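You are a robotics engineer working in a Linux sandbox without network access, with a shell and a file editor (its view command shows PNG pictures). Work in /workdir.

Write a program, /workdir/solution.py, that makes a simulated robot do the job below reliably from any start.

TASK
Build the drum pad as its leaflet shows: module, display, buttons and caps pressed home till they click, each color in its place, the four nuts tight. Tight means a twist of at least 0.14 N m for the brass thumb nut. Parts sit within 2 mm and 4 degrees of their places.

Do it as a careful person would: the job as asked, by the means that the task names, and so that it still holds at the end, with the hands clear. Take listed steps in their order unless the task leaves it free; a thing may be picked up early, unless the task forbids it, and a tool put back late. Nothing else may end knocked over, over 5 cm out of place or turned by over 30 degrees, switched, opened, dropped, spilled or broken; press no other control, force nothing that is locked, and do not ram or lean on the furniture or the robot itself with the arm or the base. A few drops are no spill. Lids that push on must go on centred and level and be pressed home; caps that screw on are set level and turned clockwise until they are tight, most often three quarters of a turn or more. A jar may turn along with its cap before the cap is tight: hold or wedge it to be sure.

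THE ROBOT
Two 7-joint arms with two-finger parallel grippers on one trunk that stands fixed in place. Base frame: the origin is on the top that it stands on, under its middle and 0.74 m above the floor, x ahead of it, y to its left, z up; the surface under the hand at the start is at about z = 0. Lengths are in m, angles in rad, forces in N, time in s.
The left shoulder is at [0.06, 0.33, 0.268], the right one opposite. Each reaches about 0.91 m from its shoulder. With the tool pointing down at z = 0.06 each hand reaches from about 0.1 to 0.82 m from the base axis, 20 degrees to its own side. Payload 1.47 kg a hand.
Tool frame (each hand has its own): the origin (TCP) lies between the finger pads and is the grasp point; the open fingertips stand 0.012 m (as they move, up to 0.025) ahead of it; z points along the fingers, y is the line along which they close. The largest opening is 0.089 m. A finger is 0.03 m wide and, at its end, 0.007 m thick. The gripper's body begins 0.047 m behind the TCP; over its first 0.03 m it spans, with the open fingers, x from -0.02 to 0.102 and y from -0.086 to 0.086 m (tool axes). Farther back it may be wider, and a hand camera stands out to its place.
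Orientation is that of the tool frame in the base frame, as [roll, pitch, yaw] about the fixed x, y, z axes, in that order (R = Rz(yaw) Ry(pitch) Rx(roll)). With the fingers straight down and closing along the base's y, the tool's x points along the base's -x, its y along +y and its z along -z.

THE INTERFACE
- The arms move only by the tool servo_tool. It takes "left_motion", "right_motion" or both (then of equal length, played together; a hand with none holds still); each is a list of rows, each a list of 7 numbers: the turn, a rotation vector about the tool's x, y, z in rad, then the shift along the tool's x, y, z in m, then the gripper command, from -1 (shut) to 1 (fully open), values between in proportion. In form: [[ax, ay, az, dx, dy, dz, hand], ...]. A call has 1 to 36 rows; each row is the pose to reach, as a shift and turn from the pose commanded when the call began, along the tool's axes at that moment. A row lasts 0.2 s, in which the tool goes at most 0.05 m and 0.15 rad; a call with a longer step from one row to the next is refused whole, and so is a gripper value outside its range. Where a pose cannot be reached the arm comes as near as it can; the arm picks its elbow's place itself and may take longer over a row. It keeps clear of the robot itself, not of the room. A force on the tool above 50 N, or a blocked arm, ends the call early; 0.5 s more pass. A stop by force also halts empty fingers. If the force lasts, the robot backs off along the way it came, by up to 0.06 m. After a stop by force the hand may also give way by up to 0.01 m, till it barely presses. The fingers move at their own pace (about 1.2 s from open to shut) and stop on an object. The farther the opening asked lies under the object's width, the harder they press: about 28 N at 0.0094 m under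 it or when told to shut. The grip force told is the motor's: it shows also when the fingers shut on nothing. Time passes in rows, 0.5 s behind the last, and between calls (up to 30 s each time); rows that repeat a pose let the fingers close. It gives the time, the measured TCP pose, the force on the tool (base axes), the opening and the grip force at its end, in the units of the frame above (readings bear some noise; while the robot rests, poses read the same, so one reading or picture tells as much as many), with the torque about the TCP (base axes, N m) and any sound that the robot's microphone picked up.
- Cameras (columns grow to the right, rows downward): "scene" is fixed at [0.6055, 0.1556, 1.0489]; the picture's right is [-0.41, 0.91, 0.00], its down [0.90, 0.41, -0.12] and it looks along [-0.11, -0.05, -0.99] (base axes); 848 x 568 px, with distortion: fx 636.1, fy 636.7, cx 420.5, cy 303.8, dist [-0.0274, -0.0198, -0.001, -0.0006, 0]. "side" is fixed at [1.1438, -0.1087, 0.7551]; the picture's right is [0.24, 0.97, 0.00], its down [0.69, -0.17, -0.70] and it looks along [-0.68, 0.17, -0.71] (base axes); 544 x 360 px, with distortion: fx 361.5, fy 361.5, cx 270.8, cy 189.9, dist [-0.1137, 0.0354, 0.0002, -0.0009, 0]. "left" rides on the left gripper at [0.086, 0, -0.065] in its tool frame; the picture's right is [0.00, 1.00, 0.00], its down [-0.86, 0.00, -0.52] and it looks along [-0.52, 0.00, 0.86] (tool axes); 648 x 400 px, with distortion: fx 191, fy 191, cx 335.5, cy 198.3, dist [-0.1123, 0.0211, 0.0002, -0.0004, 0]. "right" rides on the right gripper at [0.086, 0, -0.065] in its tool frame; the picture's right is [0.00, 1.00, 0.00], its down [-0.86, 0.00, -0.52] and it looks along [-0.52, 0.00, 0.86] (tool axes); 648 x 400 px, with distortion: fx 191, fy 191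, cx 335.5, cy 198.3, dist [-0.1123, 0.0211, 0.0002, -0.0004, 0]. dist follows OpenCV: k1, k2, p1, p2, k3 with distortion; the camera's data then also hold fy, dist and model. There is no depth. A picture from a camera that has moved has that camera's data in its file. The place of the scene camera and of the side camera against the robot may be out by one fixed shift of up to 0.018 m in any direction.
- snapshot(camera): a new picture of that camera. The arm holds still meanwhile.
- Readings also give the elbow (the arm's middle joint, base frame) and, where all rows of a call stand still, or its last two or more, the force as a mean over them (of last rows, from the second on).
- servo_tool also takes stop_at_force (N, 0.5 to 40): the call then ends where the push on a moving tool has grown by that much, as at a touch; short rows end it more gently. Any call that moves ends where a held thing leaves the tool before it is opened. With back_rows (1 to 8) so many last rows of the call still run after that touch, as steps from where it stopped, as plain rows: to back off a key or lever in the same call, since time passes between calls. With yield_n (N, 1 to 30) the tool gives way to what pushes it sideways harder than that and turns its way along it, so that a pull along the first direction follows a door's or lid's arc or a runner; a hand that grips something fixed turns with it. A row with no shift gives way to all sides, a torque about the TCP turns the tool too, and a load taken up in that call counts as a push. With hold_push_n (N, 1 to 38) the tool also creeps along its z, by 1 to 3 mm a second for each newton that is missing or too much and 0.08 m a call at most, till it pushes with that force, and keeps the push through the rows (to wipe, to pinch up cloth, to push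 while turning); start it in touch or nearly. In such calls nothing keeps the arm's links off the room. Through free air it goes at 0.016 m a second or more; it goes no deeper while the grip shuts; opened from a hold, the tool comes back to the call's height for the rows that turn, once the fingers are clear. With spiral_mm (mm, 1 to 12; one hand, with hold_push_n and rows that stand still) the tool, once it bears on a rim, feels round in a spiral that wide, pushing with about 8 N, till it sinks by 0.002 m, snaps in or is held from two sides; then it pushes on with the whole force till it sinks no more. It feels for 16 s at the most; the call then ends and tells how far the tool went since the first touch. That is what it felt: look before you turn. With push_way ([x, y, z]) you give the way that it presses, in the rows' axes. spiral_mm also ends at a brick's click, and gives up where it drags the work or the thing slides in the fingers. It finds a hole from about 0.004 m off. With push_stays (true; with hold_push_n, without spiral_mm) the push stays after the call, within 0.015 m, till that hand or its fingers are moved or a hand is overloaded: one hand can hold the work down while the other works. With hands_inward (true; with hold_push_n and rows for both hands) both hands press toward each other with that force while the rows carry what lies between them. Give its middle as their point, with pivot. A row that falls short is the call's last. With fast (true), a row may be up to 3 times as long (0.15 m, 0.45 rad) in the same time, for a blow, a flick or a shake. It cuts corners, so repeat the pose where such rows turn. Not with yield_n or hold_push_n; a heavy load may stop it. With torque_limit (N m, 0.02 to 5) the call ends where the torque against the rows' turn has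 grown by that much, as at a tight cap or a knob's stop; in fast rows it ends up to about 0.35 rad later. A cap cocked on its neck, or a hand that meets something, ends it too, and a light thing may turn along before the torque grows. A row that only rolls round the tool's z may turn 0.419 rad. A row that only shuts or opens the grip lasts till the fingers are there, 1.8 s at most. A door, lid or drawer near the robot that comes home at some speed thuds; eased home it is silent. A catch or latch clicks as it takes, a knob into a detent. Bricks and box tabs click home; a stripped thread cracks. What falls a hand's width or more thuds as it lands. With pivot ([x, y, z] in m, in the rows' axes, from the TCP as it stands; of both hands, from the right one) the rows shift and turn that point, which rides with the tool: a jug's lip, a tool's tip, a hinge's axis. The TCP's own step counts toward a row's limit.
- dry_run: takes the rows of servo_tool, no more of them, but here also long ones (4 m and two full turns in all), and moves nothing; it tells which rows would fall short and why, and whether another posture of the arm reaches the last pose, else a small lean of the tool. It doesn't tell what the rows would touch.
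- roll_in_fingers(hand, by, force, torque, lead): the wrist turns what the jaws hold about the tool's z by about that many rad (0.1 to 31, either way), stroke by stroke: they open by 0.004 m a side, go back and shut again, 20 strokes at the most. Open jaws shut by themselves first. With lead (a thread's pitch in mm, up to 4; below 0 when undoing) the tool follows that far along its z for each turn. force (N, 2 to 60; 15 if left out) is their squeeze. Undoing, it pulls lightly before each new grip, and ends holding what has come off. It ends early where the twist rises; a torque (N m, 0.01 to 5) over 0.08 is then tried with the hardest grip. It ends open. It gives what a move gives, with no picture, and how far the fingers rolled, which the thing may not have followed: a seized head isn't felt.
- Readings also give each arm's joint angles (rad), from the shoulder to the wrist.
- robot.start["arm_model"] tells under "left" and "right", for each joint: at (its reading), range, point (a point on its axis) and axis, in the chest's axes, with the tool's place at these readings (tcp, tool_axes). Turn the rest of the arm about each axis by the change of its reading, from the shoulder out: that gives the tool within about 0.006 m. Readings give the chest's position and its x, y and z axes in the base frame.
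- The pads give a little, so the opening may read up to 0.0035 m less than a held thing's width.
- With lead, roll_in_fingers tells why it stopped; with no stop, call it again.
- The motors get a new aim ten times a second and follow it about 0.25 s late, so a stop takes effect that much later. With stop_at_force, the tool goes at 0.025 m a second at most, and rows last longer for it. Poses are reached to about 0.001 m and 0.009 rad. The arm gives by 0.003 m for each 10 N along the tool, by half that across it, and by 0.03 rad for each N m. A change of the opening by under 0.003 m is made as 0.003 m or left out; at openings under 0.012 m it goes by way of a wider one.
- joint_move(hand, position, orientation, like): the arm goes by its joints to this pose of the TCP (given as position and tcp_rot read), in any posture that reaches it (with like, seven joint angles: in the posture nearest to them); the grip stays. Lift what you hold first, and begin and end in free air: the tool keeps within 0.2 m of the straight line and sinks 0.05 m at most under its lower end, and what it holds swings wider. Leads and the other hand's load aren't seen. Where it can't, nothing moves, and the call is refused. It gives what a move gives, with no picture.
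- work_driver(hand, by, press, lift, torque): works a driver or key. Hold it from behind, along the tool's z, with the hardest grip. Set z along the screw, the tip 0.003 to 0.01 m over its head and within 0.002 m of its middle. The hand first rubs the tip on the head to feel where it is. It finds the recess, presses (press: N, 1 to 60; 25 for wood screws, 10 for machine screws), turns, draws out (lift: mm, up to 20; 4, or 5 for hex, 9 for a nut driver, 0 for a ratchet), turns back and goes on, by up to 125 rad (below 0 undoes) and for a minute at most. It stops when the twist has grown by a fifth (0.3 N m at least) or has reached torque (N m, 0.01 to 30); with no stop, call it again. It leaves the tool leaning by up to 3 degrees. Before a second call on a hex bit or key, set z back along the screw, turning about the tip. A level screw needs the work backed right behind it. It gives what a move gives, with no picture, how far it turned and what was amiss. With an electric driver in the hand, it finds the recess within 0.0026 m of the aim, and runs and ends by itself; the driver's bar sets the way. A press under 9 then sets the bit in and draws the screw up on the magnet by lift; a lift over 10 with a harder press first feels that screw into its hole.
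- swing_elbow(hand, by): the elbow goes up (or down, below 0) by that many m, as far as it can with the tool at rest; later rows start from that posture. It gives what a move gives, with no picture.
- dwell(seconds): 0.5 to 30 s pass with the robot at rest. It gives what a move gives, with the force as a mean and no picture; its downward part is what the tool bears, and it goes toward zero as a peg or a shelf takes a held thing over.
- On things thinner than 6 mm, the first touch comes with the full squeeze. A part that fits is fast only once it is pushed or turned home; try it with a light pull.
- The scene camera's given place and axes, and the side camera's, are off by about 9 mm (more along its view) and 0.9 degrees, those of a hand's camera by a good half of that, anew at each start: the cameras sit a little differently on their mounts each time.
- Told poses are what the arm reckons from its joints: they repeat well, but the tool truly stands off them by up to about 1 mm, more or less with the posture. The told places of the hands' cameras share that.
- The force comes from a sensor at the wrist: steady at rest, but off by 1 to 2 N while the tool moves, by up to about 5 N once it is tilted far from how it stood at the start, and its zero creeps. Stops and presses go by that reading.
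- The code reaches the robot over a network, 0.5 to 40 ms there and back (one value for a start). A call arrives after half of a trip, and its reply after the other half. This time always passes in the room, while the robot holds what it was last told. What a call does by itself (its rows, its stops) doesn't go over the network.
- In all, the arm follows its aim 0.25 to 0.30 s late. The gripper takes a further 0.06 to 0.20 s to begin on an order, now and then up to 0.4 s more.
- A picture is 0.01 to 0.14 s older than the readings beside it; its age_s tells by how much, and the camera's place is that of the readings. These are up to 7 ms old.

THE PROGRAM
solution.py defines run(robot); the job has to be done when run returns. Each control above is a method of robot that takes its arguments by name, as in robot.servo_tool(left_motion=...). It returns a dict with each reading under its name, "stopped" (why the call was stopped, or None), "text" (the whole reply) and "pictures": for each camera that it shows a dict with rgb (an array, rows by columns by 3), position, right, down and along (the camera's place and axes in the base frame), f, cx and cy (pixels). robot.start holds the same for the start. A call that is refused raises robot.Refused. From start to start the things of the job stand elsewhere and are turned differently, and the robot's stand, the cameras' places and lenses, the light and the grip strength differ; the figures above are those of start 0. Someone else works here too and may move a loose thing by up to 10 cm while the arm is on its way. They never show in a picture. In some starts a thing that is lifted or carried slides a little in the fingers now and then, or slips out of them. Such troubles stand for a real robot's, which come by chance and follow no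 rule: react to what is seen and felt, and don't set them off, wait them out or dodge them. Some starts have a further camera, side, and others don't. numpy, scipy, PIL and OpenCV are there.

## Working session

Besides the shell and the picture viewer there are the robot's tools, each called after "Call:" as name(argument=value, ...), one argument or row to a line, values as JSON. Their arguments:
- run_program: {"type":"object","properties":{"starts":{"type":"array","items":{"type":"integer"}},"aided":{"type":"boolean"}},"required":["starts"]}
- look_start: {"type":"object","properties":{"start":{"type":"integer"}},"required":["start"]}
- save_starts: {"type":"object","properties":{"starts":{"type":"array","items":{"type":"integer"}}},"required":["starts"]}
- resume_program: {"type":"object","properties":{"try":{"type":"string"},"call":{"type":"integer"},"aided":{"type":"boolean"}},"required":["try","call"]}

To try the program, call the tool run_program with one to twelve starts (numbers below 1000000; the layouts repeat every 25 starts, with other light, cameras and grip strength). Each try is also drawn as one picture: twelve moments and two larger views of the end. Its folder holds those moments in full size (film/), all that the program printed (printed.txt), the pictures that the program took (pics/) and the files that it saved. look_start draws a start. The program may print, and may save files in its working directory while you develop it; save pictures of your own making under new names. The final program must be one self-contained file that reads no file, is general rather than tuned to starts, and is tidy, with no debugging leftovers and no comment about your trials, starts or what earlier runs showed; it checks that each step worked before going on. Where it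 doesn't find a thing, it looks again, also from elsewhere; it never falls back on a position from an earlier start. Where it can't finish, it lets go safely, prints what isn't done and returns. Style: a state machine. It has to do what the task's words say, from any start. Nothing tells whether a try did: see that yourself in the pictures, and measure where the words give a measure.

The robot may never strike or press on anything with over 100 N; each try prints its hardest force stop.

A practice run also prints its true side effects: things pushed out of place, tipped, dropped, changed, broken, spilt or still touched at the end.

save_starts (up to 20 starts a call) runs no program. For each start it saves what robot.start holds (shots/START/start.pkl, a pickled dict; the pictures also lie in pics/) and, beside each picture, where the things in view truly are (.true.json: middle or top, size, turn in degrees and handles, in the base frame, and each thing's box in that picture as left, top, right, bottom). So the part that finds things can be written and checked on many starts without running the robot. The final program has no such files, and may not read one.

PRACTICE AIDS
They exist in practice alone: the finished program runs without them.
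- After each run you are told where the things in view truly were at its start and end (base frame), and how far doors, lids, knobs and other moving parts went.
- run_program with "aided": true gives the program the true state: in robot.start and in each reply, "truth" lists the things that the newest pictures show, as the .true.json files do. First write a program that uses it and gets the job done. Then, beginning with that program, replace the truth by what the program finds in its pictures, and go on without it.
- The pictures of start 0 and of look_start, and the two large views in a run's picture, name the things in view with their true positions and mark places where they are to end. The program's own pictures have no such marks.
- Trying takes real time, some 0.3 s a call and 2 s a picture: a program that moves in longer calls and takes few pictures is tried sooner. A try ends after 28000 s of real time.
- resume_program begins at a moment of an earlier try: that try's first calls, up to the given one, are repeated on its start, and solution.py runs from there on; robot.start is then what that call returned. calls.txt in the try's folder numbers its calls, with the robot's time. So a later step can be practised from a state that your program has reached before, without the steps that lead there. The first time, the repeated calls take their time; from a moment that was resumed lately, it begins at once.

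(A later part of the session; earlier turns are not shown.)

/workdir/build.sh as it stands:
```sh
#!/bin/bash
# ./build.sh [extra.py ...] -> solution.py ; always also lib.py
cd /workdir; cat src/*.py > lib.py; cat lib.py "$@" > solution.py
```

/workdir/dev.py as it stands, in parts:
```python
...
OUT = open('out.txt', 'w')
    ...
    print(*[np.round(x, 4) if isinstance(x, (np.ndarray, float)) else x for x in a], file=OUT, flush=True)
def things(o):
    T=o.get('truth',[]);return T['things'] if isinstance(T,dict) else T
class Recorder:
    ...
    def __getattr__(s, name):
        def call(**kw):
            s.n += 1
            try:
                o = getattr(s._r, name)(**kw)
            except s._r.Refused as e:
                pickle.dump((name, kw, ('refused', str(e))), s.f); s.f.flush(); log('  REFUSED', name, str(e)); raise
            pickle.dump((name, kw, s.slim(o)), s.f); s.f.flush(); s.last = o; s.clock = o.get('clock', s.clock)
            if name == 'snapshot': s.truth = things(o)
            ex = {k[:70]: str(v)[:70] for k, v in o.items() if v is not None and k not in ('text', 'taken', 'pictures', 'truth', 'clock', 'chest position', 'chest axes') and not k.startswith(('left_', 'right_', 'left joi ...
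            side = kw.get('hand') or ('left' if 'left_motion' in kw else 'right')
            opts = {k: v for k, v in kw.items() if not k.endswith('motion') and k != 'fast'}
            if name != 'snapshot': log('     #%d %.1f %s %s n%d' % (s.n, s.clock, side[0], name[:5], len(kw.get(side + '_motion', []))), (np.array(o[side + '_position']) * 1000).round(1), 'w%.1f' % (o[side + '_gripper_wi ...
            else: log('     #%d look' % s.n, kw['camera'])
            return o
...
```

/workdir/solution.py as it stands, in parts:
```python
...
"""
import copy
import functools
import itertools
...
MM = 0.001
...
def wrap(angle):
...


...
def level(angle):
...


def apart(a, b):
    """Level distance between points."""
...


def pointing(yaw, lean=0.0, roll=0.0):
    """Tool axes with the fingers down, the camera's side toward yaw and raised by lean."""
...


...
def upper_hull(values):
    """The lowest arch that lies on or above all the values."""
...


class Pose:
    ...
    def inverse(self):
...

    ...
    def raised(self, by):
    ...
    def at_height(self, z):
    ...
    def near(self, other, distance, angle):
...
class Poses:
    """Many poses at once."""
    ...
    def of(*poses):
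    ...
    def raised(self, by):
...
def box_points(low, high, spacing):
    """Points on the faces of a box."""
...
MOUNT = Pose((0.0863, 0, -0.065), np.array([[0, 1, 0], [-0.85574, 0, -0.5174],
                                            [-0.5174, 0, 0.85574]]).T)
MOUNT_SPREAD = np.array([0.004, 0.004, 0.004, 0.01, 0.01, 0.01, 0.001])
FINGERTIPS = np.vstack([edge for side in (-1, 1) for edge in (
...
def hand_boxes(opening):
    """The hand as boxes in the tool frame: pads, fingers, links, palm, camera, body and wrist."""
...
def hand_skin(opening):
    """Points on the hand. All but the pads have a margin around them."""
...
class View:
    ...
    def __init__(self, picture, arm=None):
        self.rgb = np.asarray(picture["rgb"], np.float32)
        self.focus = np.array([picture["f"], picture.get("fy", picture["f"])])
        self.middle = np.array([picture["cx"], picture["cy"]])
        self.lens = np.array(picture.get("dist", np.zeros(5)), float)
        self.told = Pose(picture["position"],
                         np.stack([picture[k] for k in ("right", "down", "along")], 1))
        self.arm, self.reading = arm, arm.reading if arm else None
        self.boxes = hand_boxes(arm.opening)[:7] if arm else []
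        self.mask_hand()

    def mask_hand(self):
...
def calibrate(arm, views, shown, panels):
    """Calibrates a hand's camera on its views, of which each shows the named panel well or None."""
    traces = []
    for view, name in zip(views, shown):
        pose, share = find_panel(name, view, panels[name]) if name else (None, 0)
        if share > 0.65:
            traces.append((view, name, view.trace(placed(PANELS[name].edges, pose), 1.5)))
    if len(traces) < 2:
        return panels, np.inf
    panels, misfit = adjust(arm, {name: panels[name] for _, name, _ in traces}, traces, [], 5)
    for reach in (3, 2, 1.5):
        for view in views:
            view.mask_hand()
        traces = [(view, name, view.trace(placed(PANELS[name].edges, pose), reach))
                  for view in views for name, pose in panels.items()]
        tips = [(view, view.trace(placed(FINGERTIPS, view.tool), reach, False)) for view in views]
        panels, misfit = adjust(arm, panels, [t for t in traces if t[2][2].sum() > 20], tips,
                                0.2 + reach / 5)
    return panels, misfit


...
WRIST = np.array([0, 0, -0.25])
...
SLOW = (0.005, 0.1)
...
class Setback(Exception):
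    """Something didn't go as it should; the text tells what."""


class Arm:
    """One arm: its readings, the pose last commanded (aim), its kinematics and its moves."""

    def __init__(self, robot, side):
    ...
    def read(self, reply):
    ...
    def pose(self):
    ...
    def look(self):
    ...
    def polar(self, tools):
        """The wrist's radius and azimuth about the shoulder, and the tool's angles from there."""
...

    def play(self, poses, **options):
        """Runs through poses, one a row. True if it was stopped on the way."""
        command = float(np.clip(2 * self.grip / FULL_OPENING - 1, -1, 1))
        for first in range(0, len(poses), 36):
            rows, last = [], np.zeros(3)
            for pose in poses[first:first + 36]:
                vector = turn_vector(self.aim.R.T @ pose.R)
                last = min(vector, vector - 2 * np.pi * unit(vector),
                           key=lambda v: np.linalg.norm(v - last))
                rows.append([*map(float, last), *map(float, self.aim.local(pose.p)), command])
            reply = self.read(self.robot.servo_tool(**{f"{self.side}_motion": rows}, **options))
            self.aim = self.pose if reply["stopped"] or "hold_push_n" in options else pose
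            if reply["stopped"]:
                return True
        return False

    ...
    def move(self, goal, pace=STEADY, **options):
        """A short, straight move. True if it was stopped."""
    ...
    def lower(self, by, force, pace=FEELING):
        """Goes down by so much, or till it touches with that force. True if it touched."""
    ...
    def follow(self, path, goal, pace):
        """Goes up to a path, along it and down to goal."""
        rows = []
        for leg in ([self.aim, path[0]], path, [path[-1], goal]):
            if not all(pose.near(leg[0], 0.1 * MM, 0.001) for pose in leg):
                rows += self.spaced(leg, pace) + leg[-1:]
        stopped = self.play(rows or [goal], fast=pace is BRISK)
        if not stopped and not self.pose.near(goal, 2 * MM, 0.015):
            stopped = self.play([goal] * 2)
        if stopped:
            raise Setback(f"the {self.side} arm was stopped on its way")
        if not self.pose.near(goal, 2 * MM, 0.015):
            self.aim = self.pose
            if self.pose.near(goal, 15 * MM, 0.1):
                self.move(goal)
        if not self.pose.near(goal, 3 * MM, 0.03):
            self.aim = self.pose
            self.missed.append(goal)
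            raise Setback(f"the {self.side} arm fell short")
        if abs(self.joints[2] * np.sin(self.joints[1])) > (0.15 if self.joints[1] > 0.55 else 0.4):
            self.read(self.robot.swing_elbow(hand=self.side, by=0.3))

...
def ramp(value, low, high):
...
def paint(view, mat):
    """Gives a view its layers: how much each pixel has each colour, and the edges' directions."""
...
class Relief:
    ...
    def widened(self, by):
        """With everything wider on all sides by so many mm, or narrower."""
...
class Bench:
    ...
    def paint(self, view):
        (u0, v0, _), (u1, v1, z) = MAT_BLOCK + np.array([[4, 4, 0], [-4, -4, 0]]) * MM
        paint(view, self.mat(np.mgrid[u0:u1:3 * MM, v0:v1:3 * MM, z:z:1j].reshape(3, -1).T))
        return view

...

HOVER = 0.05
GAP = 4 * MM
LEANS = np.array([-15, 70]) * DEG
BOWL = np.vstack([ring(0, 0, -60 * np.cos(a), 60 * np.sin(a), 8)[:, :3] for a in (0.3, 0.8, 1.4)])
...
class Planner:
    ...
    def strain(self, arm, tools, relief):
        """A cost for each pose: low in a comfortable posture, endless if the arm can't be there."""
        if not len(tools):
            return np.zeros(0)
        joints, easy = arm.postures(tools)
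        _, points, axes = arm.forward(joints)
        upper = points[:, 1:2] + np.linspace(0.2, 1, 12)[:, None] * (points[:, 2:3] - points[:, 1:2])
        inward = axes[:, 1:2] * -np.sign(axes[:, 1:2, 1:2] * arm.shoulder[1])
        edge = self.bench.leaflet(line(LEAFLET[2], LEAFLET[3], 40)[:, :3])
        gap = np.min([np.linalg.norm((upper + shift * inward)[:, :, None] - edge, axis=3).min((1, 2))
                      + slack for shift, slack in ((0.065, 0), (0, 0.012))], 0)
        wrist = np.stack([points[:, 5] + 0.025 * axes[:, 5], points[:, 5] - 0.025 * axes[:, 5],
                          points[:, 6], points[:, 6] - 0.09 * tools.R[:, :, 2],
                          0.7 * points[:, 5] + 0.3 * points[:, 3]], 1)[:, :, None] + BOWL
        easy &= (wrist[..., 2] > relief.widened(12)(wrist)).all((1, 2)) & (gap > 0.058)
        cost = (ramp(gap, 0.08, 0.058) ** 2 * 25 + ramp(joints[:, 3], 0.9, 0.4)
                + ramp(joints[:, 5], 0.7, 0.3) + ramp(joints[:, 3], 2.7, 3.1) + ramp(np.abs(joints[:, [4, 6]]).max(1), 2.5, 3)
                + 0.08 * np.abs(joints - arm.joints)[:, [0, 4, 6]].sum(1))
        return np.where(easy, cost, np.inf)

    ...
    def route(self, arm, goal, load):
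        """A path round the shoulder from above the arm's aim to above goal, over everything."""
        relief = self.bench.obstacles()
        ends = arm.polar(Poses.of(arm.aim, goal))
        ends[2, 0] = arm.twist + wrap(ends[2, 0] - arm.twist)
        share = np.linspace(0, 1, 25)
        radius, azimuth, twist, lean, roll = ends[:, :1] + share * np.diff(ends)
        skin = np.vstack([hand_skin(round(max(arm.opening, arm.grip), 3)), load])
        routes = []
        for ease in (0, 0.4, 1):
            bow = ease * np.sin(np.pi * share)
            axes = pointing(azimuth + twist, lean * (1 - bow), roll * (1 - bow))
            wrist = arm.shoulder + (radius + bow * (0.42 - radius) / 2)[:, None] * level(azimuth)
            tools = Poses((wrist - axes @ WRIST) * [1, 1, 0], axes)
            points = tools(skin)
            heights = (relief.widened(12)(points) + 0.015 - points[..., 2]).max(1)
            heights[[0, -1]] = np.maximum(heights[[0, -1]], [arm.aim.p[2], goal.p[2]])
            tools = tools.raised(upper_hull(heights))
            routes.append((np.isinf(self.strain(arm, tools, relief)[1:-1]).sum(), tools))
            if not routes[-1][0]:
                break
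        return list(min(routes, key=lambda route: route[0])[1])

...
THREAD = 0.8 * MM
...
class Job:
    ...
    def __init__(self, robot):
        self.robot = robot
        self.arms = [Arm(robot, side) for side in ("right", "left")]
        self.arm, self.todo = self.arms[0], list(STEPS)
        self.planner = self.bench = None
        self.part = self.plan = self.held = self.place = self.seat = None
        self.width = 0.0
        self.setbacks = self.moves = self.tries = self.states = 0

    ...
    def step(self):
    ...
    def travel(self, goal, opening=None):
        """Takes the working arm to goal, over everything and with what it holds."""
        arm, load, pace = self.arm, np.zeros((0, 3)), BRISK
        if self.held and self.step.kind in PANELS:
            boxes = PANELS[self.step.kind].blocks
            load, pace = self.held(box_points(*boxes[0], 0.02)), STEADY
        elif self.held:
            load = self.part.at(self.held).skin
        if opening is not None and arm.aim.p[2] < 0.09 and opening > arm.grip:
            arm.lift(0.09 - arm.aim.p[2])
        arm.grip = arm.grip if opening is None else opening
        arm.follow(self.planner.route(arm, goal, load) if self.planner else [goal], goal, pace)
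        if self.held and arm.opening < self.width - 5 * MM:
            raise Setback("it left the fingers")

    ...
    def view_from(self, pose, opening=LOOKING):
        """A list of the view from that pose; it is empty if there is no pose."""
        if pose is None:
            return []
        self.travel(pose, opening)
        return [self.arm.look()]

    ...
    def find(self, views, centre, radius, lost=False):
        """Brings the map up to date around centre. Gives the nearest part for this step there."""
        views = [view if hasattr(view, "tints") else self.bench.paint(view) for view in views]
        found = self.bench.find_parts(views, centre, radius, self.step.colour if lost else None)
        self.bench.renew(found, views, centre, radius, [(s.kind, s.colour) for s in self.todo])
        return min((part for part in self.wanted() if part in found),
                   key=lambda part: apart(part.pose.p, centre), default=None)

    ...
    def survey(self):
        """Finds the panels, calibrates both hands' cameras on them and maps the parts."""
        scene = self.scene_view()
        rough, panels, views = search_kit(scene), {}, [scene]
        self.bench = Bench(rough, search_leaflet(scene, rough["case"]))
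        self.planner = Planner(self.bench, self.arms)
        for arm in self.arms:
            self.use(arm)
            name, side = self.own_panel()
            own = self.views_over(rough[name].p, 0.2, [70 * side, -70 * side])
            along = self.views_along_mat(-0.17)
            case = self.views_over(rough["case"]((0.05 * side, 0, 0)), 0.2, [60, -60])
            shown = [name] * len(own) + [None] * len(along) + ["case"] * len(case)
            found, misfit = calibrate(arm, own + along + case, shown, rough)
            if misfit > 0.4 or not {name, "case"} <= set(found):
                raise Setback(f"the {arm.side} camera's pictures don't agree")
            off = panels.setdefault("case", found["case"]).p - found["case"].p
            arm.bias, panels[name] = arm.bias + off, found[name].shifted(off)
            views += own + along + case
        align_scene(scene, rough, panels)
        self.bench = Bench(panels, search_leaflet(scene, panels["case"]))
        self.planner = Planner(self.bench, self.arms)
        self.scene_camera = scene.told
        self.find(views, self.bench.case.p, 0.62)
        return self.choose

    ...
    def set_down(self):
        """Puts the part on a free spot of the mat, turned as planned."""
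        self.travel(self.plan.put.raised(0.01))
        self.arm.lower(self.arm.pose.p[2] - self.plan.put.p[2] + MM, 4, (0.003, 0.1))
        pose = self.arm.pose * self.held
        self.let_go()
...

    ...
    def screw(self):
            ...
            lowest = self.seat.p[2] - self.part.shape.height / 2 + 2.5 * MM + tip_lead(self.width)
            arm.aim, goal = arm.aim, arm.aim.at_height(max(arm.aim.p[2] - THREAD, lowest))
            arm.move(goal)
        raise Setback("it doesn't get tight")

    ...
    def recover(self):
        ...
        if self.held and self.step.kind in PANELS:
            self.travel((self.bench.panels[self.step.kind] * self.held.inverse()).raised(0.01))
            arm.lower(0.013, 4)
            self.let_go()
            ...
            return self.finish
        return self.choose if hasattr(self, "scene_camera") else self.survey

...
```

```bash
cd /workdir && cat > ed.py <<'E'
def sub(f,a,b,n=1):
    f=f if '/' in f or f.endswith('.py') else __import__('glob').glob('src/'+f+'_*')[0]
    s=open(f).read();assert s.count(a)>=1,(f,a);open(f,'w').write(s.replace(a,b) if n==0 else s.replace(a,b,n))
def between(f,a,b,new):
    f=f if '/' in f or f.endswith('.py') else __import__('glob').glob('src/'+f+'_*')[0]
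    s=open(f).read();i=s.index(a);j=s.index(b,i+1);open(f,'w').write(s[:i]+new+s[j:])
E
python - <<'E'
from ed import *
sub('b','MOUNT_SPREAD = np.array([0.004, 0.004, 0.004,','MOUNT_SPREAD = np.array([0.005, 0.005, 0.005,')
sub('d','''    """Something didn't go as it should; the text tells what."""
''','''    """Something didn't go as it should; the text tells what."""


class FellShort(Setback):
    """An arm couldn't get to where it was sent."""
''')
sub('d','raise Setback(f"the {self.side} arm fell short")','raise FellShort(f"the {self.side} arm fell short")')
sub('d','''    def play(self, poses, **options):''','''    def arc(self, goal, ease=0):
        """A way round the shoulder to goal. With ease, the arm is drawn in and righted on the way."""
        ends = self.polar(Poses.of(self.aim, goal))
        ends[2, 0] = self.twist + wrap(ends[2, 0] - self.twist)
        share = np.linspace(0, 1, 25)
        radius, azimuth, twist, lean, roll = ends[:, :1] + share * np.diff(ends)
        bow = ease * np.sin(np.pi * share)
        axes = pointing(azimuth + twist, lean * (1 - bow), roll * (1 - bow))
        wrist = self.shoulder + (radius + bow * (0.42 - radius) / 2)[:, None] * level(azimuth)
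        places = wrist - axes @ WRIST
        places[:, 2] = self.aim.p[2] + share * (goal.p[2] - self.aim.p[2])
        return Poses(places, axes)

    def play(self, poses, **options):''')
between('g','''        ends = arm.polar(Poses.of(arm.aim, goal))''','''            routes.append(''','''        skin = np.vstack([hand_skin(round(max(arm.opening, arm.grip), 3)), load])
        routes = []
        for ease in (0, 0.4, 1):
            tools = arm.arc(goal, ease)
            points = tools(skin)
            rises = (np.maximum(relief.widened(12)(points) + 0.015, CEILING) - points[..., 2]).max(1)
            rises[[0, -1]] = np.maximum(rises[[0, -1]], 0)
            tools = tools.raised(upper_hull(tools.p[:, 2] + rises) - tools.p[:, 2])
''')
sub('g','HOVER = 0.05\n','HOVER = 0.05\nCEILING = 0.075\n')
between('g','''        easy &= (wrist[..., 2] >''','''        return np.where(easy''','''        hand = tools(np.vstack([box_points(*box, 0.05) for box in hand_boxes(0.06)[4:]]))
        clear = np.min([apart(hand, other.shoulder).min(1) for other in self.arms], 0)
        easy &= (wrist[..., 2] > relief.widened(12)(wrist)).all((1, 2)) & (gap > 0.058) & (clear > 0.105)
        cost = (25 * ramp(gap, 0.08, 0.058) ** 2 + 3 * ramp(clear, 0.14, 0.1)
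                + ramp(joints[:, 3], 0.9, 0.4) + ramp(joints[:, 3], 2.7, 3.1)
                + ramp(joints[:, 5], 0.7, 0.3) + ramp(np.abs(joints[:, [4, 6]]).max(1), 2.5, 3)
                + 0.08 * np.abs(joints - arm.joints)[:, [0, 4, 6]].sum(1))
''')
sub('c','''        self.boxes = hand_boxes(arm.opening)[:7] if arm else []
''','''        self.boxes = hand_boxes(arm.opening)[:7] if arm else []
        self.tints = self.shade = self.fields = None
''')
sub('c','''    traces = []
    for view, name in zip(views, shown):''','''    traces, arm.mount, arm.bias = [], MOUNT, np.zeros(3)
    for view, name in zip(views, shown):''')
sub('f','''        paint(view, self.mat(np.mgrid[u0:u1:3 * MM, v0:v1:3 * MM, z:z:1j].reshape(3, -1).T))
''','''        if not view.tints:
            paint(view, self.mat(np.mgrid[u0:u1:3 * MM, v0:v1:3 * MM, z:z:1j].reshape(3, -1).T))
''')
sub('h','''views = [view if hasattr(view, "tints") else self.bench.paint(view) for view in views]''','''views = [self.bench.paint(view) for view in views]''')
sub('h','self.planner = self.bench = None','self.planner = self.bench = self.scene_camera = None')
sub('h','if hasattr(self, "scene_camera")','if self.scene_camera')
sub('h','misfit > 0.4','misfit > 0.8')
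sub('h','''        arm.follow(self.planner.route(arm, goal, load) if self.planner else [goal], goal, pace)
''','''        if arm.aim.near(goal, 0.012, 0.15):
            path = [goal]
        else:
            path = self.planner.route(arm, goal, load) if self.planner else list(arm.arc(goal))
        arm.follow(path, goal, pace)
''')
sub('h','''        self.travel(pose, opening)
        return [self.arm.look()]''','''        with contextlib.suppress(FellShort):
            self.travel(pose, opening)
        return [self.arm.look()]''')
sub('a','import copy\n','import contextlib\nimport copy\n')
sub('h','''        self.travel(self.plan.put.raised(0.01))
        self.arm.lower(self.arm.pose.p[2] - self.plan.put.p[2] + MM, 4, (0.003, 0.1))
''','''        self.travel(self.plan.put.raised(HOVER))
        if not self.arm.lower(HOVER - 6 * MM, 4, SLOW):
            self.arm.lower(self.arm.pose.p[2] - self.plan.put.p[2] + MM, 4)
''')
sub('h','''            self.travel((self.bench.panels[self.step.kind] * self.held.inverse()).raised(0.01))
            arm.lower(0.013, 4)''','''            self.travel((self.bench.panels[self.step.kind] * self.held.inverse()).raised(HOVER))
            arm.lower(HOVER + 3 * MM, 4, SLOW)''')
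sub('h','''            arm.aim, goal = arm.aim, arm.aim.at_height(max(arm.aim.p[2] - THREAD, lowest))
            arm.move(goal)''','''            arm.move(arm.aim.at_height(max(arm.aim.p[2] - THREAD, lowest)))''')
sub('dev.py','def things(o):','def print(*a, file=None, **k): OUT.write(" ".join(map(str, a)) + "\\n"); OUT.flush()\ndef things(o):')
sub('dev.py',"ex = {k[:70]: str(v)[:70] for k, v in o.items() if v is not None and k not in ('text',","ex = {k[:22]: str(v)[:100].replace('the force on the tool changed by as much as','F').replace(' (right hand)','').replace(' (left hand)','') for k, v in o.items() if v is not None and not k.startswith('stopped in') and not (name=='swing_elbow' and 'out of reach' in k) and k not in ('text',")
E
echo "STOP=lambda job,name: job.todo and job.step.kind=='nut' and len(job.todo)<16 or job.robot.clock>420" > e1.py; ./build.sh dev.py e1.py; python -m pyflakes solution.py 2>/dev/null | head
```

```text
(no output)
```

Call:
run_program(
  starts=[1,25,27,30,34,37],
  aided=true,
)

```text
start 1: the program ran to its end; ended at 357 s after 205 calls; force stops 0; side effects: none; picture: runs/016_start1/film.png
truly, at the start (base frame, m): encoder board middle [0.448, 0.275, 0.045], turned 90.0 degrees; face plate middle [0.465, -0.31, 0.025], turned 90.0 degrees; controller module middle [0.592, -0.224, 0.016], turned 166.0 degrees; round display middle [0.653, 0.244, 0.019], turned 85.0 degrees; brass thumb nut middle [0.564, -0.149, 0.016], turned -66.0 degrees; brass thumb nut middle [0.597, -0.03, 0.016], turned -107.0 degrees; brass thumb nut middle [0.616, 0.046, 0.016], turned -165.0 degrees; brass thumb nut middle [0.607, -0.087, 0.016], turned -76.0 degrees; arcade button middle [0.685, 0.043, 0.018], turned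 24.0 degrees; arcade button middle [0.645, 0.305, 0.028], turned 90.0 degrees; arcade button middle [0.58, 0.365, 0.028], turned 90.0 degrees; arcade button middle [0.573, 0.23, 0.022], turned -174.0 degrees; arcade button middle [0.635, 0.359, 0.023], turned 132.0 degrees; arcade button middle [0.58, 0.305, 0.028], turned 90.0 degrees; arcade button middle [0.69, -0.014, 0.017], turned 18.0 degrees; arcade button middle [0.502, 0.157, 0.023], turned 88.0 degrees
truly, at the end (base frame, m): encoder board middle [0.478, -0.01, 0.045], turned 89.0 degrees; face plate middle [0.479, -0.01, 0.051], turned 88.0 degrees; controller module middle [0.458, -0.064, 0.032], turned 89.0 degrees; round display middle [0.426, -0.009, 0.041], turned 89.0 degrees; brass thumb nut middle [0.564, -0.149, 0.016], turned -66.0 degrees; brass thumb nut middle [0.597, -0.03, 0.016], turned -107.0 degrees; brass thumb nut middle [0.616, 0.046, 0.016], turned -165.0 degrees; brass thumb nut middle [0.547, -0.113, 0.06], turned -103.0 degrees; arcade button middle [0.686, 0.041, 0.018], turned 4.0 degrees; arcade button middle [0.645, 0.305, 0.028], turned 90.0 degrees; arcade button middle [0.58, 0.365, 0.028], turned 90.0 degrees; arcade button middle [0.573, 0.23, 0.022], turned -174.0 degrees; arcade button middle [0.635, 0.359, 0.023], turned 132.0 degrees; arcade button middle [0.58, 0.305, 0.028], turned 90.0 degrees; arcade button middle [0.69, -0.015, 0.017], turned 8.0 degrees; arcade button middle [0.502, 0.157, 0.023], turned 88.0 degrees

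start 25: the program ran to its end; ended at 447 s after 232 calls; force stops 0; side effects: none; picture: runs/016_start25/film.png
truly, at the start (base frame, m): encoder board middle [0.193, 0.158, 0.045], turned 135.0 degrees; face plate middle [0.619, -0.244, 0.025], turned 135.0 degrees; controller module middle [0.569, 0.014, 0.016], turned -129.0 degrees; round display middle [0.578, -0.081, 0.019], turned -94.0 degrees; brass thumb nut middle [0.575, 0.09, 0.016], turned 166.0 degrees; brass thumb nut middle [0.673, -0.135, 0.016], turned 174.0 degrees; brass thumb nut middle [0.722, -0.038, 0.009], turned 141.0 degrees; brass thumb nut middle [0.351, 0.115, 0.016], turned 29.0 degrees; arcade button middle [0.294, 0.271, 0.023], turned 53.0 degrees; arcade button middle [0.34, 0.346, 0.018], turned 27.0 degrees; arcade button middle [0.223, 0.315, 0.028], turned 135.0 degrees; arcade button middle [0.376, 0.277, 0.023], turned 177.0 degrees; arcade button middle [0.269, 0.361, 0.028], turned 135.0 degrees; arcade button middle [0.415, 0.186, 0.023], turned -24.0 degrees; arcade button middle [0.336, 0.17, 0.023], turned -62.0 degrees; arcade button middle [0.478, 0.154, 0.023], turned -94.0 degrees
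truly, at the end (base frame, m): encoder board middle [0.537, 0.082, 0.045], turned 126.0 degrees; face plate middle [0.619, -0.244, 0.025], turned 135.0 degrees; controller module middle [0.552, 0.029, 0.031], turned 126.0 degrees; round display middle [0.578, -0.081, 0.019], turned -94.0 degrees; brass thumb nut middle [0.575, 0.09, 0.016], turned 166.0 degrees; brass thumb nut middle [0.673, -0.135, 0.016], turned 174.0 degrees; brass thumb nut middle [0.722, -0.038, 0.009], turned 141.0 degrees; brass thumb nut middle [0.351, 0.115, 0.016], turned 29.0 degrees; arcade button middle [0.292, 0.273, 0.022], turned 113.0 degrees; arcade button middle [0.34, 0.345, 0.018], turned 17.0 degrees; arcade button middle [0.223, 0.315, 0.028], turned 135.0 degrees; arcade button middle [0.376, 0.274, 0.023], turned -118.0 degrees; arcade button middle [0.269, 0.361, 0.028], turned 135.0 degrees; arcade button middle [0.414, 0.183, 0.023], turned -89.0 degrees; arcade button middle [0.333, 0.169, 0.023], turned -127.0 degrees; arcade button middle [0.475, 0.155, 0.022], turned -158.0 degrees

start 27: the program ran to its end; ended at 428 s after 214 calls; force stops 0; side effects: pad board is still touched; picture: runs/016_start27/film.png
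truly, at the start (base frame, m): encoder board middle [0.193, 0.087, 0.045], turned 135.0 degrees; face plate middle [0.619, -0.314, 0.025], turned 135.0 degrees; controller module middle [0.528, -0.209, 0.016], turned -133.0 degrees; round display middle [0.663, -0.045, 0.015], turned 73.0 degrees; brass thumb nut middle [0.65, -0.143, 0.016], turned 131.0 degrees; brass thumb nut middle [0.612, -0.103, 0.016], turned -19.0 degrees; brass thumb nut middle [0.454, 0.065, 0.016], turned -151.0 degrees; brass thumb nut middle [0.484, 0.168, 0.007], turned -117.0 degrees; arcade button middle [0.315, 0.107, 0.022], turned 84.0 degrees; arcade button middle [0.311, 0.248, 0.028], turned 135.0 degrees; arcade button middle [0.223, 0.244, 0.028], turned 135.0 degrees; arcade button middle [0.603, -0.013, 0.022], turned 70.0 degrees; arcade button middle [0.269, 0.29, 0.028], turned 135.0 degrees; arcade button middle [0.286, 0.201, 0.023], turned 24.0 degrees; arcade button middle [0.34, 0.046, 0.022], turned -78.0 degrees; arcade button middle [0.372, 0.183, 0.023], turned 179.0 degrees
truly, at the end (base frame, m): encoder board middle [0.498, 0.061, 0.044], turned 145.0 degrees; face plate middle [0.619, -0.314, 0.025], turned 135.0 degrees; controller module middle [0.531, 0.016, 0.034], turned 145.0 degrees; round display middle [0.663, -0.045, 0.015], turned 73.0 degrees; brass thumb nut middle [0.65, -0.143, 0.016], turned 131.0 degrees; brass thumb nut middle [0.612, -0.103, 0.016], turned -19.0 degrees; brass thumb nut middle [0.454, 0.065, 0.016], turned -151.0 degrees; brass thumb nut middle [0.484, 0.168, 0.007], turned -117.0 degrees; arcade button middle [0.315, 0.107, 0.022], turned 84.0 degrees; arcade button middle [0.311, 0.248, 0.028], turned 135.0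 degrees; arcade button middle [0.223, 0.244, 0.028], turned 135.0 degrees; arcade button middle [0.603, -0.013, 0.023], turned 71.0 degrees; arcade button middle [0.269, 0.29, 0.028], turned 135.0 degrees; arcade button middle [0.286, 0.201, 0.023], turned 24.0 degrees; arcade button middle [0.34, 0.046, 0.022], turned -78.0 degrees; arcade button middle [0.372, 0.183, 0.023], turned 179.0 degrees

start 30: the program ran to its end; ended at 438 s after 245 calls; force stops 0; side effects: none; picture: runs/016_start30/film.png
truly, at the start (base frame, m): encoder board middle [0.448, 0.175, 0.045], turned 90.0 degrees; face plate middle [0.465, -0.41, 0.025], turned 90.0 degrees; controller module middle [0.615, -0.26, 0.016], turned -70.0 degrees; round display middle [0.623, 0.136, 0.019], turned -66.0 degrees; brass thumb nut middle [0.667, -0.22, 0.016], turned 114.0 degrees; brass thumb nut middle [0.594, -0.154, 0.016], turned -66.0 degrees; brass thumb nut middle [0.549, 0.027, 0.016], turned 137.0 degrees; brass thumb nut middle [0.619, -0.077, 0.016], turned 37.0 degrees; arcade button middle [0.636, 0.072, 0.022], turned -34.0 degrees; arcade button middle [0.617, -0.034, 0.022], turned -51.0 degrees; arcade button middle [0.58, 0.265, 0.028], turned 90.0 degrees; arcade button middle [0.477, 0.049, 0.023], turned 16.0 degrees; arcade button middle [0.658, 0.267, 0.023], turned 160.0 degrees; arcade button middle [0.614, 0.195, 0.023], turned -40.0 degrees; arcade button middle [0.556, 0.076, 0.023], turned -166.0 degrees; arcade button middle [0.686, -0.018, 0.017], turned 28.0 degrees
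truly, at the end (base frame, m): encoder board middle [0.622, -0.172, 0.057], turned 113.0 degrees; face plate middle [0.465, -0.41, 0.025], turned 90.0 degrees; controller module middle [0.623, -0.229, 0.051], turned 114.0 degrees; round display middle [0.623, 0.136, 0.019], turned -66.0 degrees; brass thumb nut middle [0.669, -0.22, 0.017], turned 113.0 degrees; brass thumb nut middle [0.594, -0.154, 0.016], turned -66.0 degrees; brass thumb nut middle [0.549, 0.027, 0.016], turned 137.0 degrees; brass thumb nut middle [0.619, -0.077, 0.016], turned 37.0 degrees; arcade button middle [0.636, 0.072, 0.022], turned -34.0 degrees; arcade button middle [0.617, -0.034, 0.022], turned -51.0 degrees; arcade button middle [0.58, 0.265, 0.028], turned 90.0 degrees; arcade button middle [0.477, 0.049, 0.023], turned 16.0 degrees; arcade button middle [0.658, 0.267, 0.023], turned 160.0 degrees; arcade button middle [0.614, 0.195, 0.023], turned -40.0 degrees; arcade button middle [0.556, 0.076, 0.023], turned -166.0 degrees; arcade button middle [0.686, -0.018, 0.017], turned 25.0 degrees

start 34: the program ran to its end; ended at 420 s after 225 calls; force stops 0; side effects: none; picture: runs/016_start34/film.png
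truly, at the start (base frame, m): encoder board middle [0.193, 0.158, 0.045], turned 135.0 degrees; face plate middle [0.619, -0.244, 0.025], turned 135.0 degrees; controller module middle [0.664, -0.019, 0.016], turned -138.0 degrees; round display middle [0.435, 0.196, 0.019], turned -59.0 degrees; brass thumb nut middle [0.657, -0.107, 0.016], turned 8.0 degrees; brass thumb nut middle [0.721, -0.073, 0.016], turned 46.0 degrees; brass thumb nut middle [0.517, 0.113, 0.016], turned 135.0 degrees; brass thumb nut middle [0.322, 0.089, 0.016], turned -149.0 degrees; arcade button middle [0.307, 0.23, 0.028], turned 135.0 degrees; arcade button middle [0.337, 0.371, 0.013], turned 60.0 degrees; arcade button middle [0.223, 0.315, 0.028], turned 135.0 degrees; arcade button middle [0.346, 0.12, 0.023], turned -76.0 degrees; arcade button middle [0.288, 0.366, 0.022], turned -23.0 degrees; arcade button middle [0.378, 0.253, 0.023], turned -18.0 degrees; arcade button middle [0.339, 0.183, 0.023], turned -41.0 degrees; arcade button middle [0.387, 0.157, 0.023], turned -10.0 degrees
truly, at the end (base frame, m): encoder board middle [0.544, 0.041, 0.039], turned 123.0 degrees; face plate middle [0.619, -0.244, 0.025], turned 135.0 degrees; controller module middle [0.557, -0.013, 0.028], turned 123.0 degrees; round display middle [0.435, 0.196, 0.019], turned -59.0 degrees; brass thumb nut middle [0.657, -0.106, 0.016], turned 8.0 degrees; brass thumb nut middle [0.721, -0.073, 0.016], turned 46.0 degrees; brass thumb nut middle [0.517, 0.112, 0.016], turned 135.0 degrees; brass thumb nut middle [0.323, 0.089, 0.016], turned -149.0 degrees; arcade button middle [0.308, 0.23, 0.028], turned 135.0 degrees; arcade button middle [0.337, 0.371, 0.013], turned 60.0 degrees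; arcade button middle [0.223, 0.315, 0.028], turned 135.0 degrees; arcade button middle [0.346, 0.12, 0.023], turned -76.0 degrees; arcade button middle [0.289, 0.366, 0.022], turned -23.0 degrees; arcade button middle [0.378, 0.253, 0.023], turned -18.0 degrees; arcade button middle [0.339, 0.183, 0.023], turned -41.0 degrees; arcade button middle [0.388, 0.157, 0.023], turned -10.0 degrees

start 37: the program ran to its end; ended at 377 s after 208 calls; force stops 0; side effects: none; picture: runs/016_start37/film.png
truly, at the start (base frame, m): encoder board middle [0.193, 0.087, 0.045], turned 135.0 degrees; face plate middle [0.619, -0.315, 0.025], turned 135.0 degrees; controller module middle [0.672, -0.053, 0.012], turned 146.0 degrees; round display middle [0.463, 0.108, 0.019], turned 95.0 degrees; brass thumb nut middle [0.646, -0.158, 0.016], turned 156.0 degrees; brass thumb nut middle [0.614, -0.115, 0.016], turned -134.0 degrees; brass thumb nut middle [0.543, 0.07, 0.01], turned -180.0 degrees; brass thumb nut middle [0.521, -0.035, 0.016], turned 96.0 degrees; arcade button middle [0.497, 0.001, 0.022], turned -16.0 degrees; arcade button middle [0.365, 0.227, 0.023], turned 52.0 degrees; arcade button middle [0.238, 0.288, 0.023], turned 136.0 degrees; arcade button middle [0.291, 0.135, 0.023], turned -56.0 degrees; arcade button middle [0.309, 0.314, 0.017], turned 42.0 degrees; arcade button middle [0.33, 0.052, 0.023], turned 180.0 degrees; arcade button middle [0.439, 0.175, 0.018], turned 60.0 degrees; arcade button middle [0.586, -0.027, 0.023], turned -107.0 degrees
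truly, at the end (base frame, m): encoder board middle [0.422, -0.101, 0.045], turned 137.0 degrees; face plate middle [0.422, -0.101, 0.051], turned 137.0 degrees; controller module middle [0.449, -0.151, 0.033], turned 137.0 degrees; round display middle [0.387, -0.139, 0.041], turned 137.0 degrees; brass thumb nut middle [0.646, -0.158, 0.016], turned 157.0 degrees; brass thumb nut middle [0.615, -0.115, 0.016], turned -134.0 degrees; brass thumb nut middle [0.542, 0.071, 0.01], turned 179.0 degrees; brass thumb nut middle [0.545, -0.116, 0.06], turned 120.0 degrees; arcade button middle [0.497, 0.001, 0.022], turned -16.0 degrees; arcade button middle [0.365, 0.227, 0.023], turned 52.0 degrees; arcade button middle [0.239, 0.288, 0.023], turned 136.0 degrees; arcade button middle [0.291, 0.135, 0.023], turned -56.0 degrees; arcade button middle [0.31, 0.312, 0.017], turned 11.0 degrees; arcade button middle [0.33, 0.052, 0.023], turned 180.0 degrees; arcade button middle [0.441, 0.174, 0.018], turned 39.0 degrees; arcade button middle [0.586, -0.027, 0.023], turned -107.0 degrees
```

```bash
cd /workdir && cat > lg <<'E'
#!/bin/bash
# lg RUN START [from_call to_call] : summary, or full lines between calls
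f=$(ls -d runs/$(printf %03d $1)_start$2)/out.txt
if [ -z "$3" ]; then grep -v '^     #\|fit_edges\|^Setback' $f | sed 's/ wall [0-9]*//; s/STATE //; s/  */ /g' | cut -c1-170
else awk -v a=$3 -v b=$4 '/^     #/{n=substr($1,2)+0} n>=a&&n<=b' $f | sed "s/  */ /g; s/'//g; s/ servo//; s/stop_at_force/saf/; s/stopped: stopped in //" | cut -c1-200; fi
E
chmod +x lg; ./lg 16 25 | head -30; ./lg 16 25 58 95
```

```text
#0 0.0 survey the board
 parts 18 bias [array([0., 0., 1.]), array([-0.1, -0.2, 0.4])]
#35 42.8 take_panel the board
#44 86.0 fit_panel the board
 held [ -0.4 -15.71 27.65] [ 0.08 0.06 -0. ] ERR [ 0.02 -0.88 -18.85] tilt 0.1/0 yaw 0.08
 height 0.1 clicked False xy [1.94 6.89]
#55 114.6 inspect the blue module at (-54, 19)
 part sc 0.78 lead 0.21 tilt 0 r FIT c3.2 pick(l0 r0) put(l0 R0.47) ERR [-0.13 -0.03 -0.01] tilt 0.0/0 yaw 0.09
#63 122.7 take_part the blue module at (-54, 19)
#66 129.3 fit_part the blue module at (-54, 19)
 held [ 0.99 -0.07 22.61] [-0.59 -0.64 -1.65] ERR [-0.49 0.55 -0.72] tilt 0.8/0 yaw 0.75
 board ERR [ 0.33 0.03 -20. ] tilt 0.0/0 yaw -0.63
 height 5.5 clicked False xy [-1.85 -7.36]
#73 151.1 fit_part the blue module at (-54, 19)
SETBACK the blue module at (-54, 19) the case doesn't show where it was
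#77 154.3 recover the blue module at (-54, 19)
#79 156.3 set_down the blue module at (-54, 19)
#84 163.7 inspect the blue module at (-54, 19)
 part sc 0.30 lead 0.05 tilt 0 r stage c0.7 pick(l0 r0) put(l0 R0.61) ERR [ 12.06 -0.21 -15. ] tilt 0.0/1 yaw 0.09
#94 181.8 inspect the blue module at (-54, 19)
#104 217.4 search the blue module at (-54, 19)
SETBACK the blue module at (-54, 19) it is nowhere to be seen
#134 261.9 recover the blue module at (-54, 19)
#139 297.6 search the blue module at (-54, 19)
SETBACK the blue module at (-54, 19) it is nowhere to be seen
#166 322.9 recover the blue module at (-54, 19)
#169 357.7 search the blue module at (-54, 19)
SETBACK the blue module at (-54, 19) it is nowhere to be seen
#196 383.4 recover the blue module at (-54, 19)
#201 419.3 search the blue module at (-54, 19)
 #58 118.5 r n2 [583.7 2.3 99.7] w56.2 F [0.1, 0.0, 0.3] Tz 0.0 
 #59 119.3 r n1 [585.9 1.9 104.2] w56.2 F [0.2, -0.2, 0.2] Tz 0.0 
 #60 120.2 r swing n0 [585.7 2. 104.2] w56.2 F [0.2, -0.3, 0.1] Tz 0.0 {hand: right, by: 0.3} 
 #61 look right
 #62 122.7 r n9 [568.3 14. 87.3] w56.2 F [0.2, -0.3, 0.2] Tz 0.0 
 #63 look right
 part sc 0.78 lead 0.21 tilt 0 r FIT c3.2 pick(l0 r0) put(l0 R0.47) ERR [-0.13 -0.03 -0.01] tilt 0.0/0 yaw 0.09
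STATE #63 122.7 take_part the blue module at (-54, 19) wall 330
 #64 125.1 r n2 [568.2 14. 87.4] w28.5 F [0.2, -0.2, 0.2] Tz 0.0 
 #65 127.9 r n11 [568.9 14.1 37.3] w28.5 F [0.3, -0.1, 0.2] Tz 0.01 {saf: 6} 
 #66 129.3 r n1 [568.9 14.1 37.4] w20.1 F [0.3, -0.1, 0.4] Tz 0.02 
STATE #66 129.3 fit_part the blue module at (-54, 19) wall 340
 #67 133.7 r n19 [445.2 -69.1 107.9] w20.1 F [0.3, -0.3, 0.1] Tz 0.0 
 #68 look right
 fit_edges n337 share 0.34 [-0.01 0.82 0. 0. 0. 0.04]
 fit_edges n337 share 0.85 [ 0.63 -0.24 0. -0. -0. -0.6 ]
 held [ 0.99 -0.07 22.61] [-0.59 -0.64 -1.65] ERR [-0.49 0.55 -0.72] tilt 0.8/0 yaw 0.75
 board ERR [ 0.33 0.03 -20. ] tilt 0.0/0 yaw -0.63
 #69 134.8 r n1 [442.1 -76.5 107.8] w20.1 F [0.3, -0.2, 0.1] Tz 0.01 
 #70 137.2 r n9 [441.9 -76.1 65.1] w20.1 F [0.2, 0.2, 0.0] Tz 0.01 {saf: 5} 
 #71 138.7 r n7 [441.8 -75.9 61. ] w20.1 F [-0.2, -0.4, 0.8] Tz 0.01 {saf: 5} {row 5: F was asked; the commanded }
 #72 150.3 r n3 [437.3 -82.6 59.1] w20.1 F [5.1, -3.2, 10.3] Tz 0.1 {hold_push_n: 30, spiral_mm: 3.5} {the right tool went si: [-0.0048, -0.0066, -0.0018]}
 height 5.5 clicked False xy [-1.85 -7.36]
 #73 151.1 r n1 [431.8 -82.5 60.4] w20.1 F [1.6, -1.4, -1.4] Tz -0.1 
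STATE #73 151.1 fit_part the blue module at (-54, 19) wall 429
 #74 152.5 r n4 [438. -75.3 102.2] w20.1 F [0.3, -0.3, -0.8] Tz 0.01 
 #75 153.5 r n2 [437.9 -75.5 102.1] w20.1 F [0.3, -0.2, -0.9] Tz 0.01 
 #76 154.3 r n1 [441.4 -76.1 108.6] w20.1 F [0.3, -0.2, -0.8] Tz 0.01 
 #77 look right
 fit_edges n334 share 0.37 [-0.43 0.49 0. 0. -0. -0.1 ]
 fit_edges n334 share 0.32 [-0.77 0.01 -0. -0. -0. -0.27]
SETBACK the blue module at (-54, 19) the case doesnt show where it was
Setback with the blue module at (-54, 19): the case doesnt show where it was.
STATE #77 154.3 recover the blue module at (-54, 19) wall 436
 #78 155.5 r n2 [441.2 -76.2 108.4] w20.1 F [0.3, -0.2, -0.9] Tz 0.0 
 #79 156.3 r n1 [440.7 -75.7 118.6] w20.1 F [0.2, -0.2, -0.9] Tz -0.02 
STATE #79 156.3 set_down the blue module at (-54, 19) wall 440
 #80 158.2 r n5 [552.1 27.9 89.7] w20.1 F [0.3, -0.1, -0.7] Tz 0.0 
 #81 159.3 r swing n0 [552.1 27.8 90. ] w20.1 F [0.4, 0.1, -1.0] Tz 0.0 {hand: right, by: 0.3} 
 #82 161.7 r n9 [552.3 28.1 52.7] w20.1 F [0.4, -0.6, 0.9] Tz -0.02 {saf: 4} {row 9: F was asked; the commanded }
 #83 162.7 r n1 [552.2 28.1 52.6] w28.5 F [0.2, -0.3, 0.1] Tz 0.0 
 #84 163.7 r n2 [552.5 28.2 102.1] w28.5 F [0.2, -0.1, -0.4] Tz -0.01 
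STATE #84 163.7 inspect the blue module at (-54, 19) wall 456
 #85 165.6 r n6 [616.5 -60.4 65.8] w56.2 F [0.6, -0.1, 0.3] Tz 0.04 
 #86 166.6 r swing n0 [617.4 -59.7 66.6] w56.2 F [0.4, -0.3, 0.5] Tz 0.02 {hand: right, by: 0.3} 
 #87 look right
 #88 168.9 r n8 [551.7 28.9 87.1] w56.2 F [0.4, -0.3, 0.3] Tz 0.0 
 #89 169.8 r swing n0 [551.7 29. 87.2] w56.2 F [0.3, -0.4, 0.2] Tz 0.0 {hand: right, by: 0.3} 
 #90 look right
 #91 179.1 r n8 [590.8 70.1 154.1] w56.2 F [0.3, -0.3, 0.3] Tz 0.0 
 #92 look right
 #93 181.8 r n10 [495.4 23.3 153.8] w56.2 F [0.3, -0.2, 0.0] Tz 0.0 
 #94 look right
 part sc 0.30 lead 0.05 tilt 0 r stage c0.7 pick(l0 r0) put(l0 R0.61) ERR [ 12.06 -0.21 -15. ] tilt 0.0/1 yaw 0.09
STATE #94 181.8 inspect the blue module at (-54, 19) wall 497
 #95 198.9 r n14 [ 306.4 -444.7 358.8] w88.9 F [0.4, -0.2, 0.1] Tz -0.01 
```

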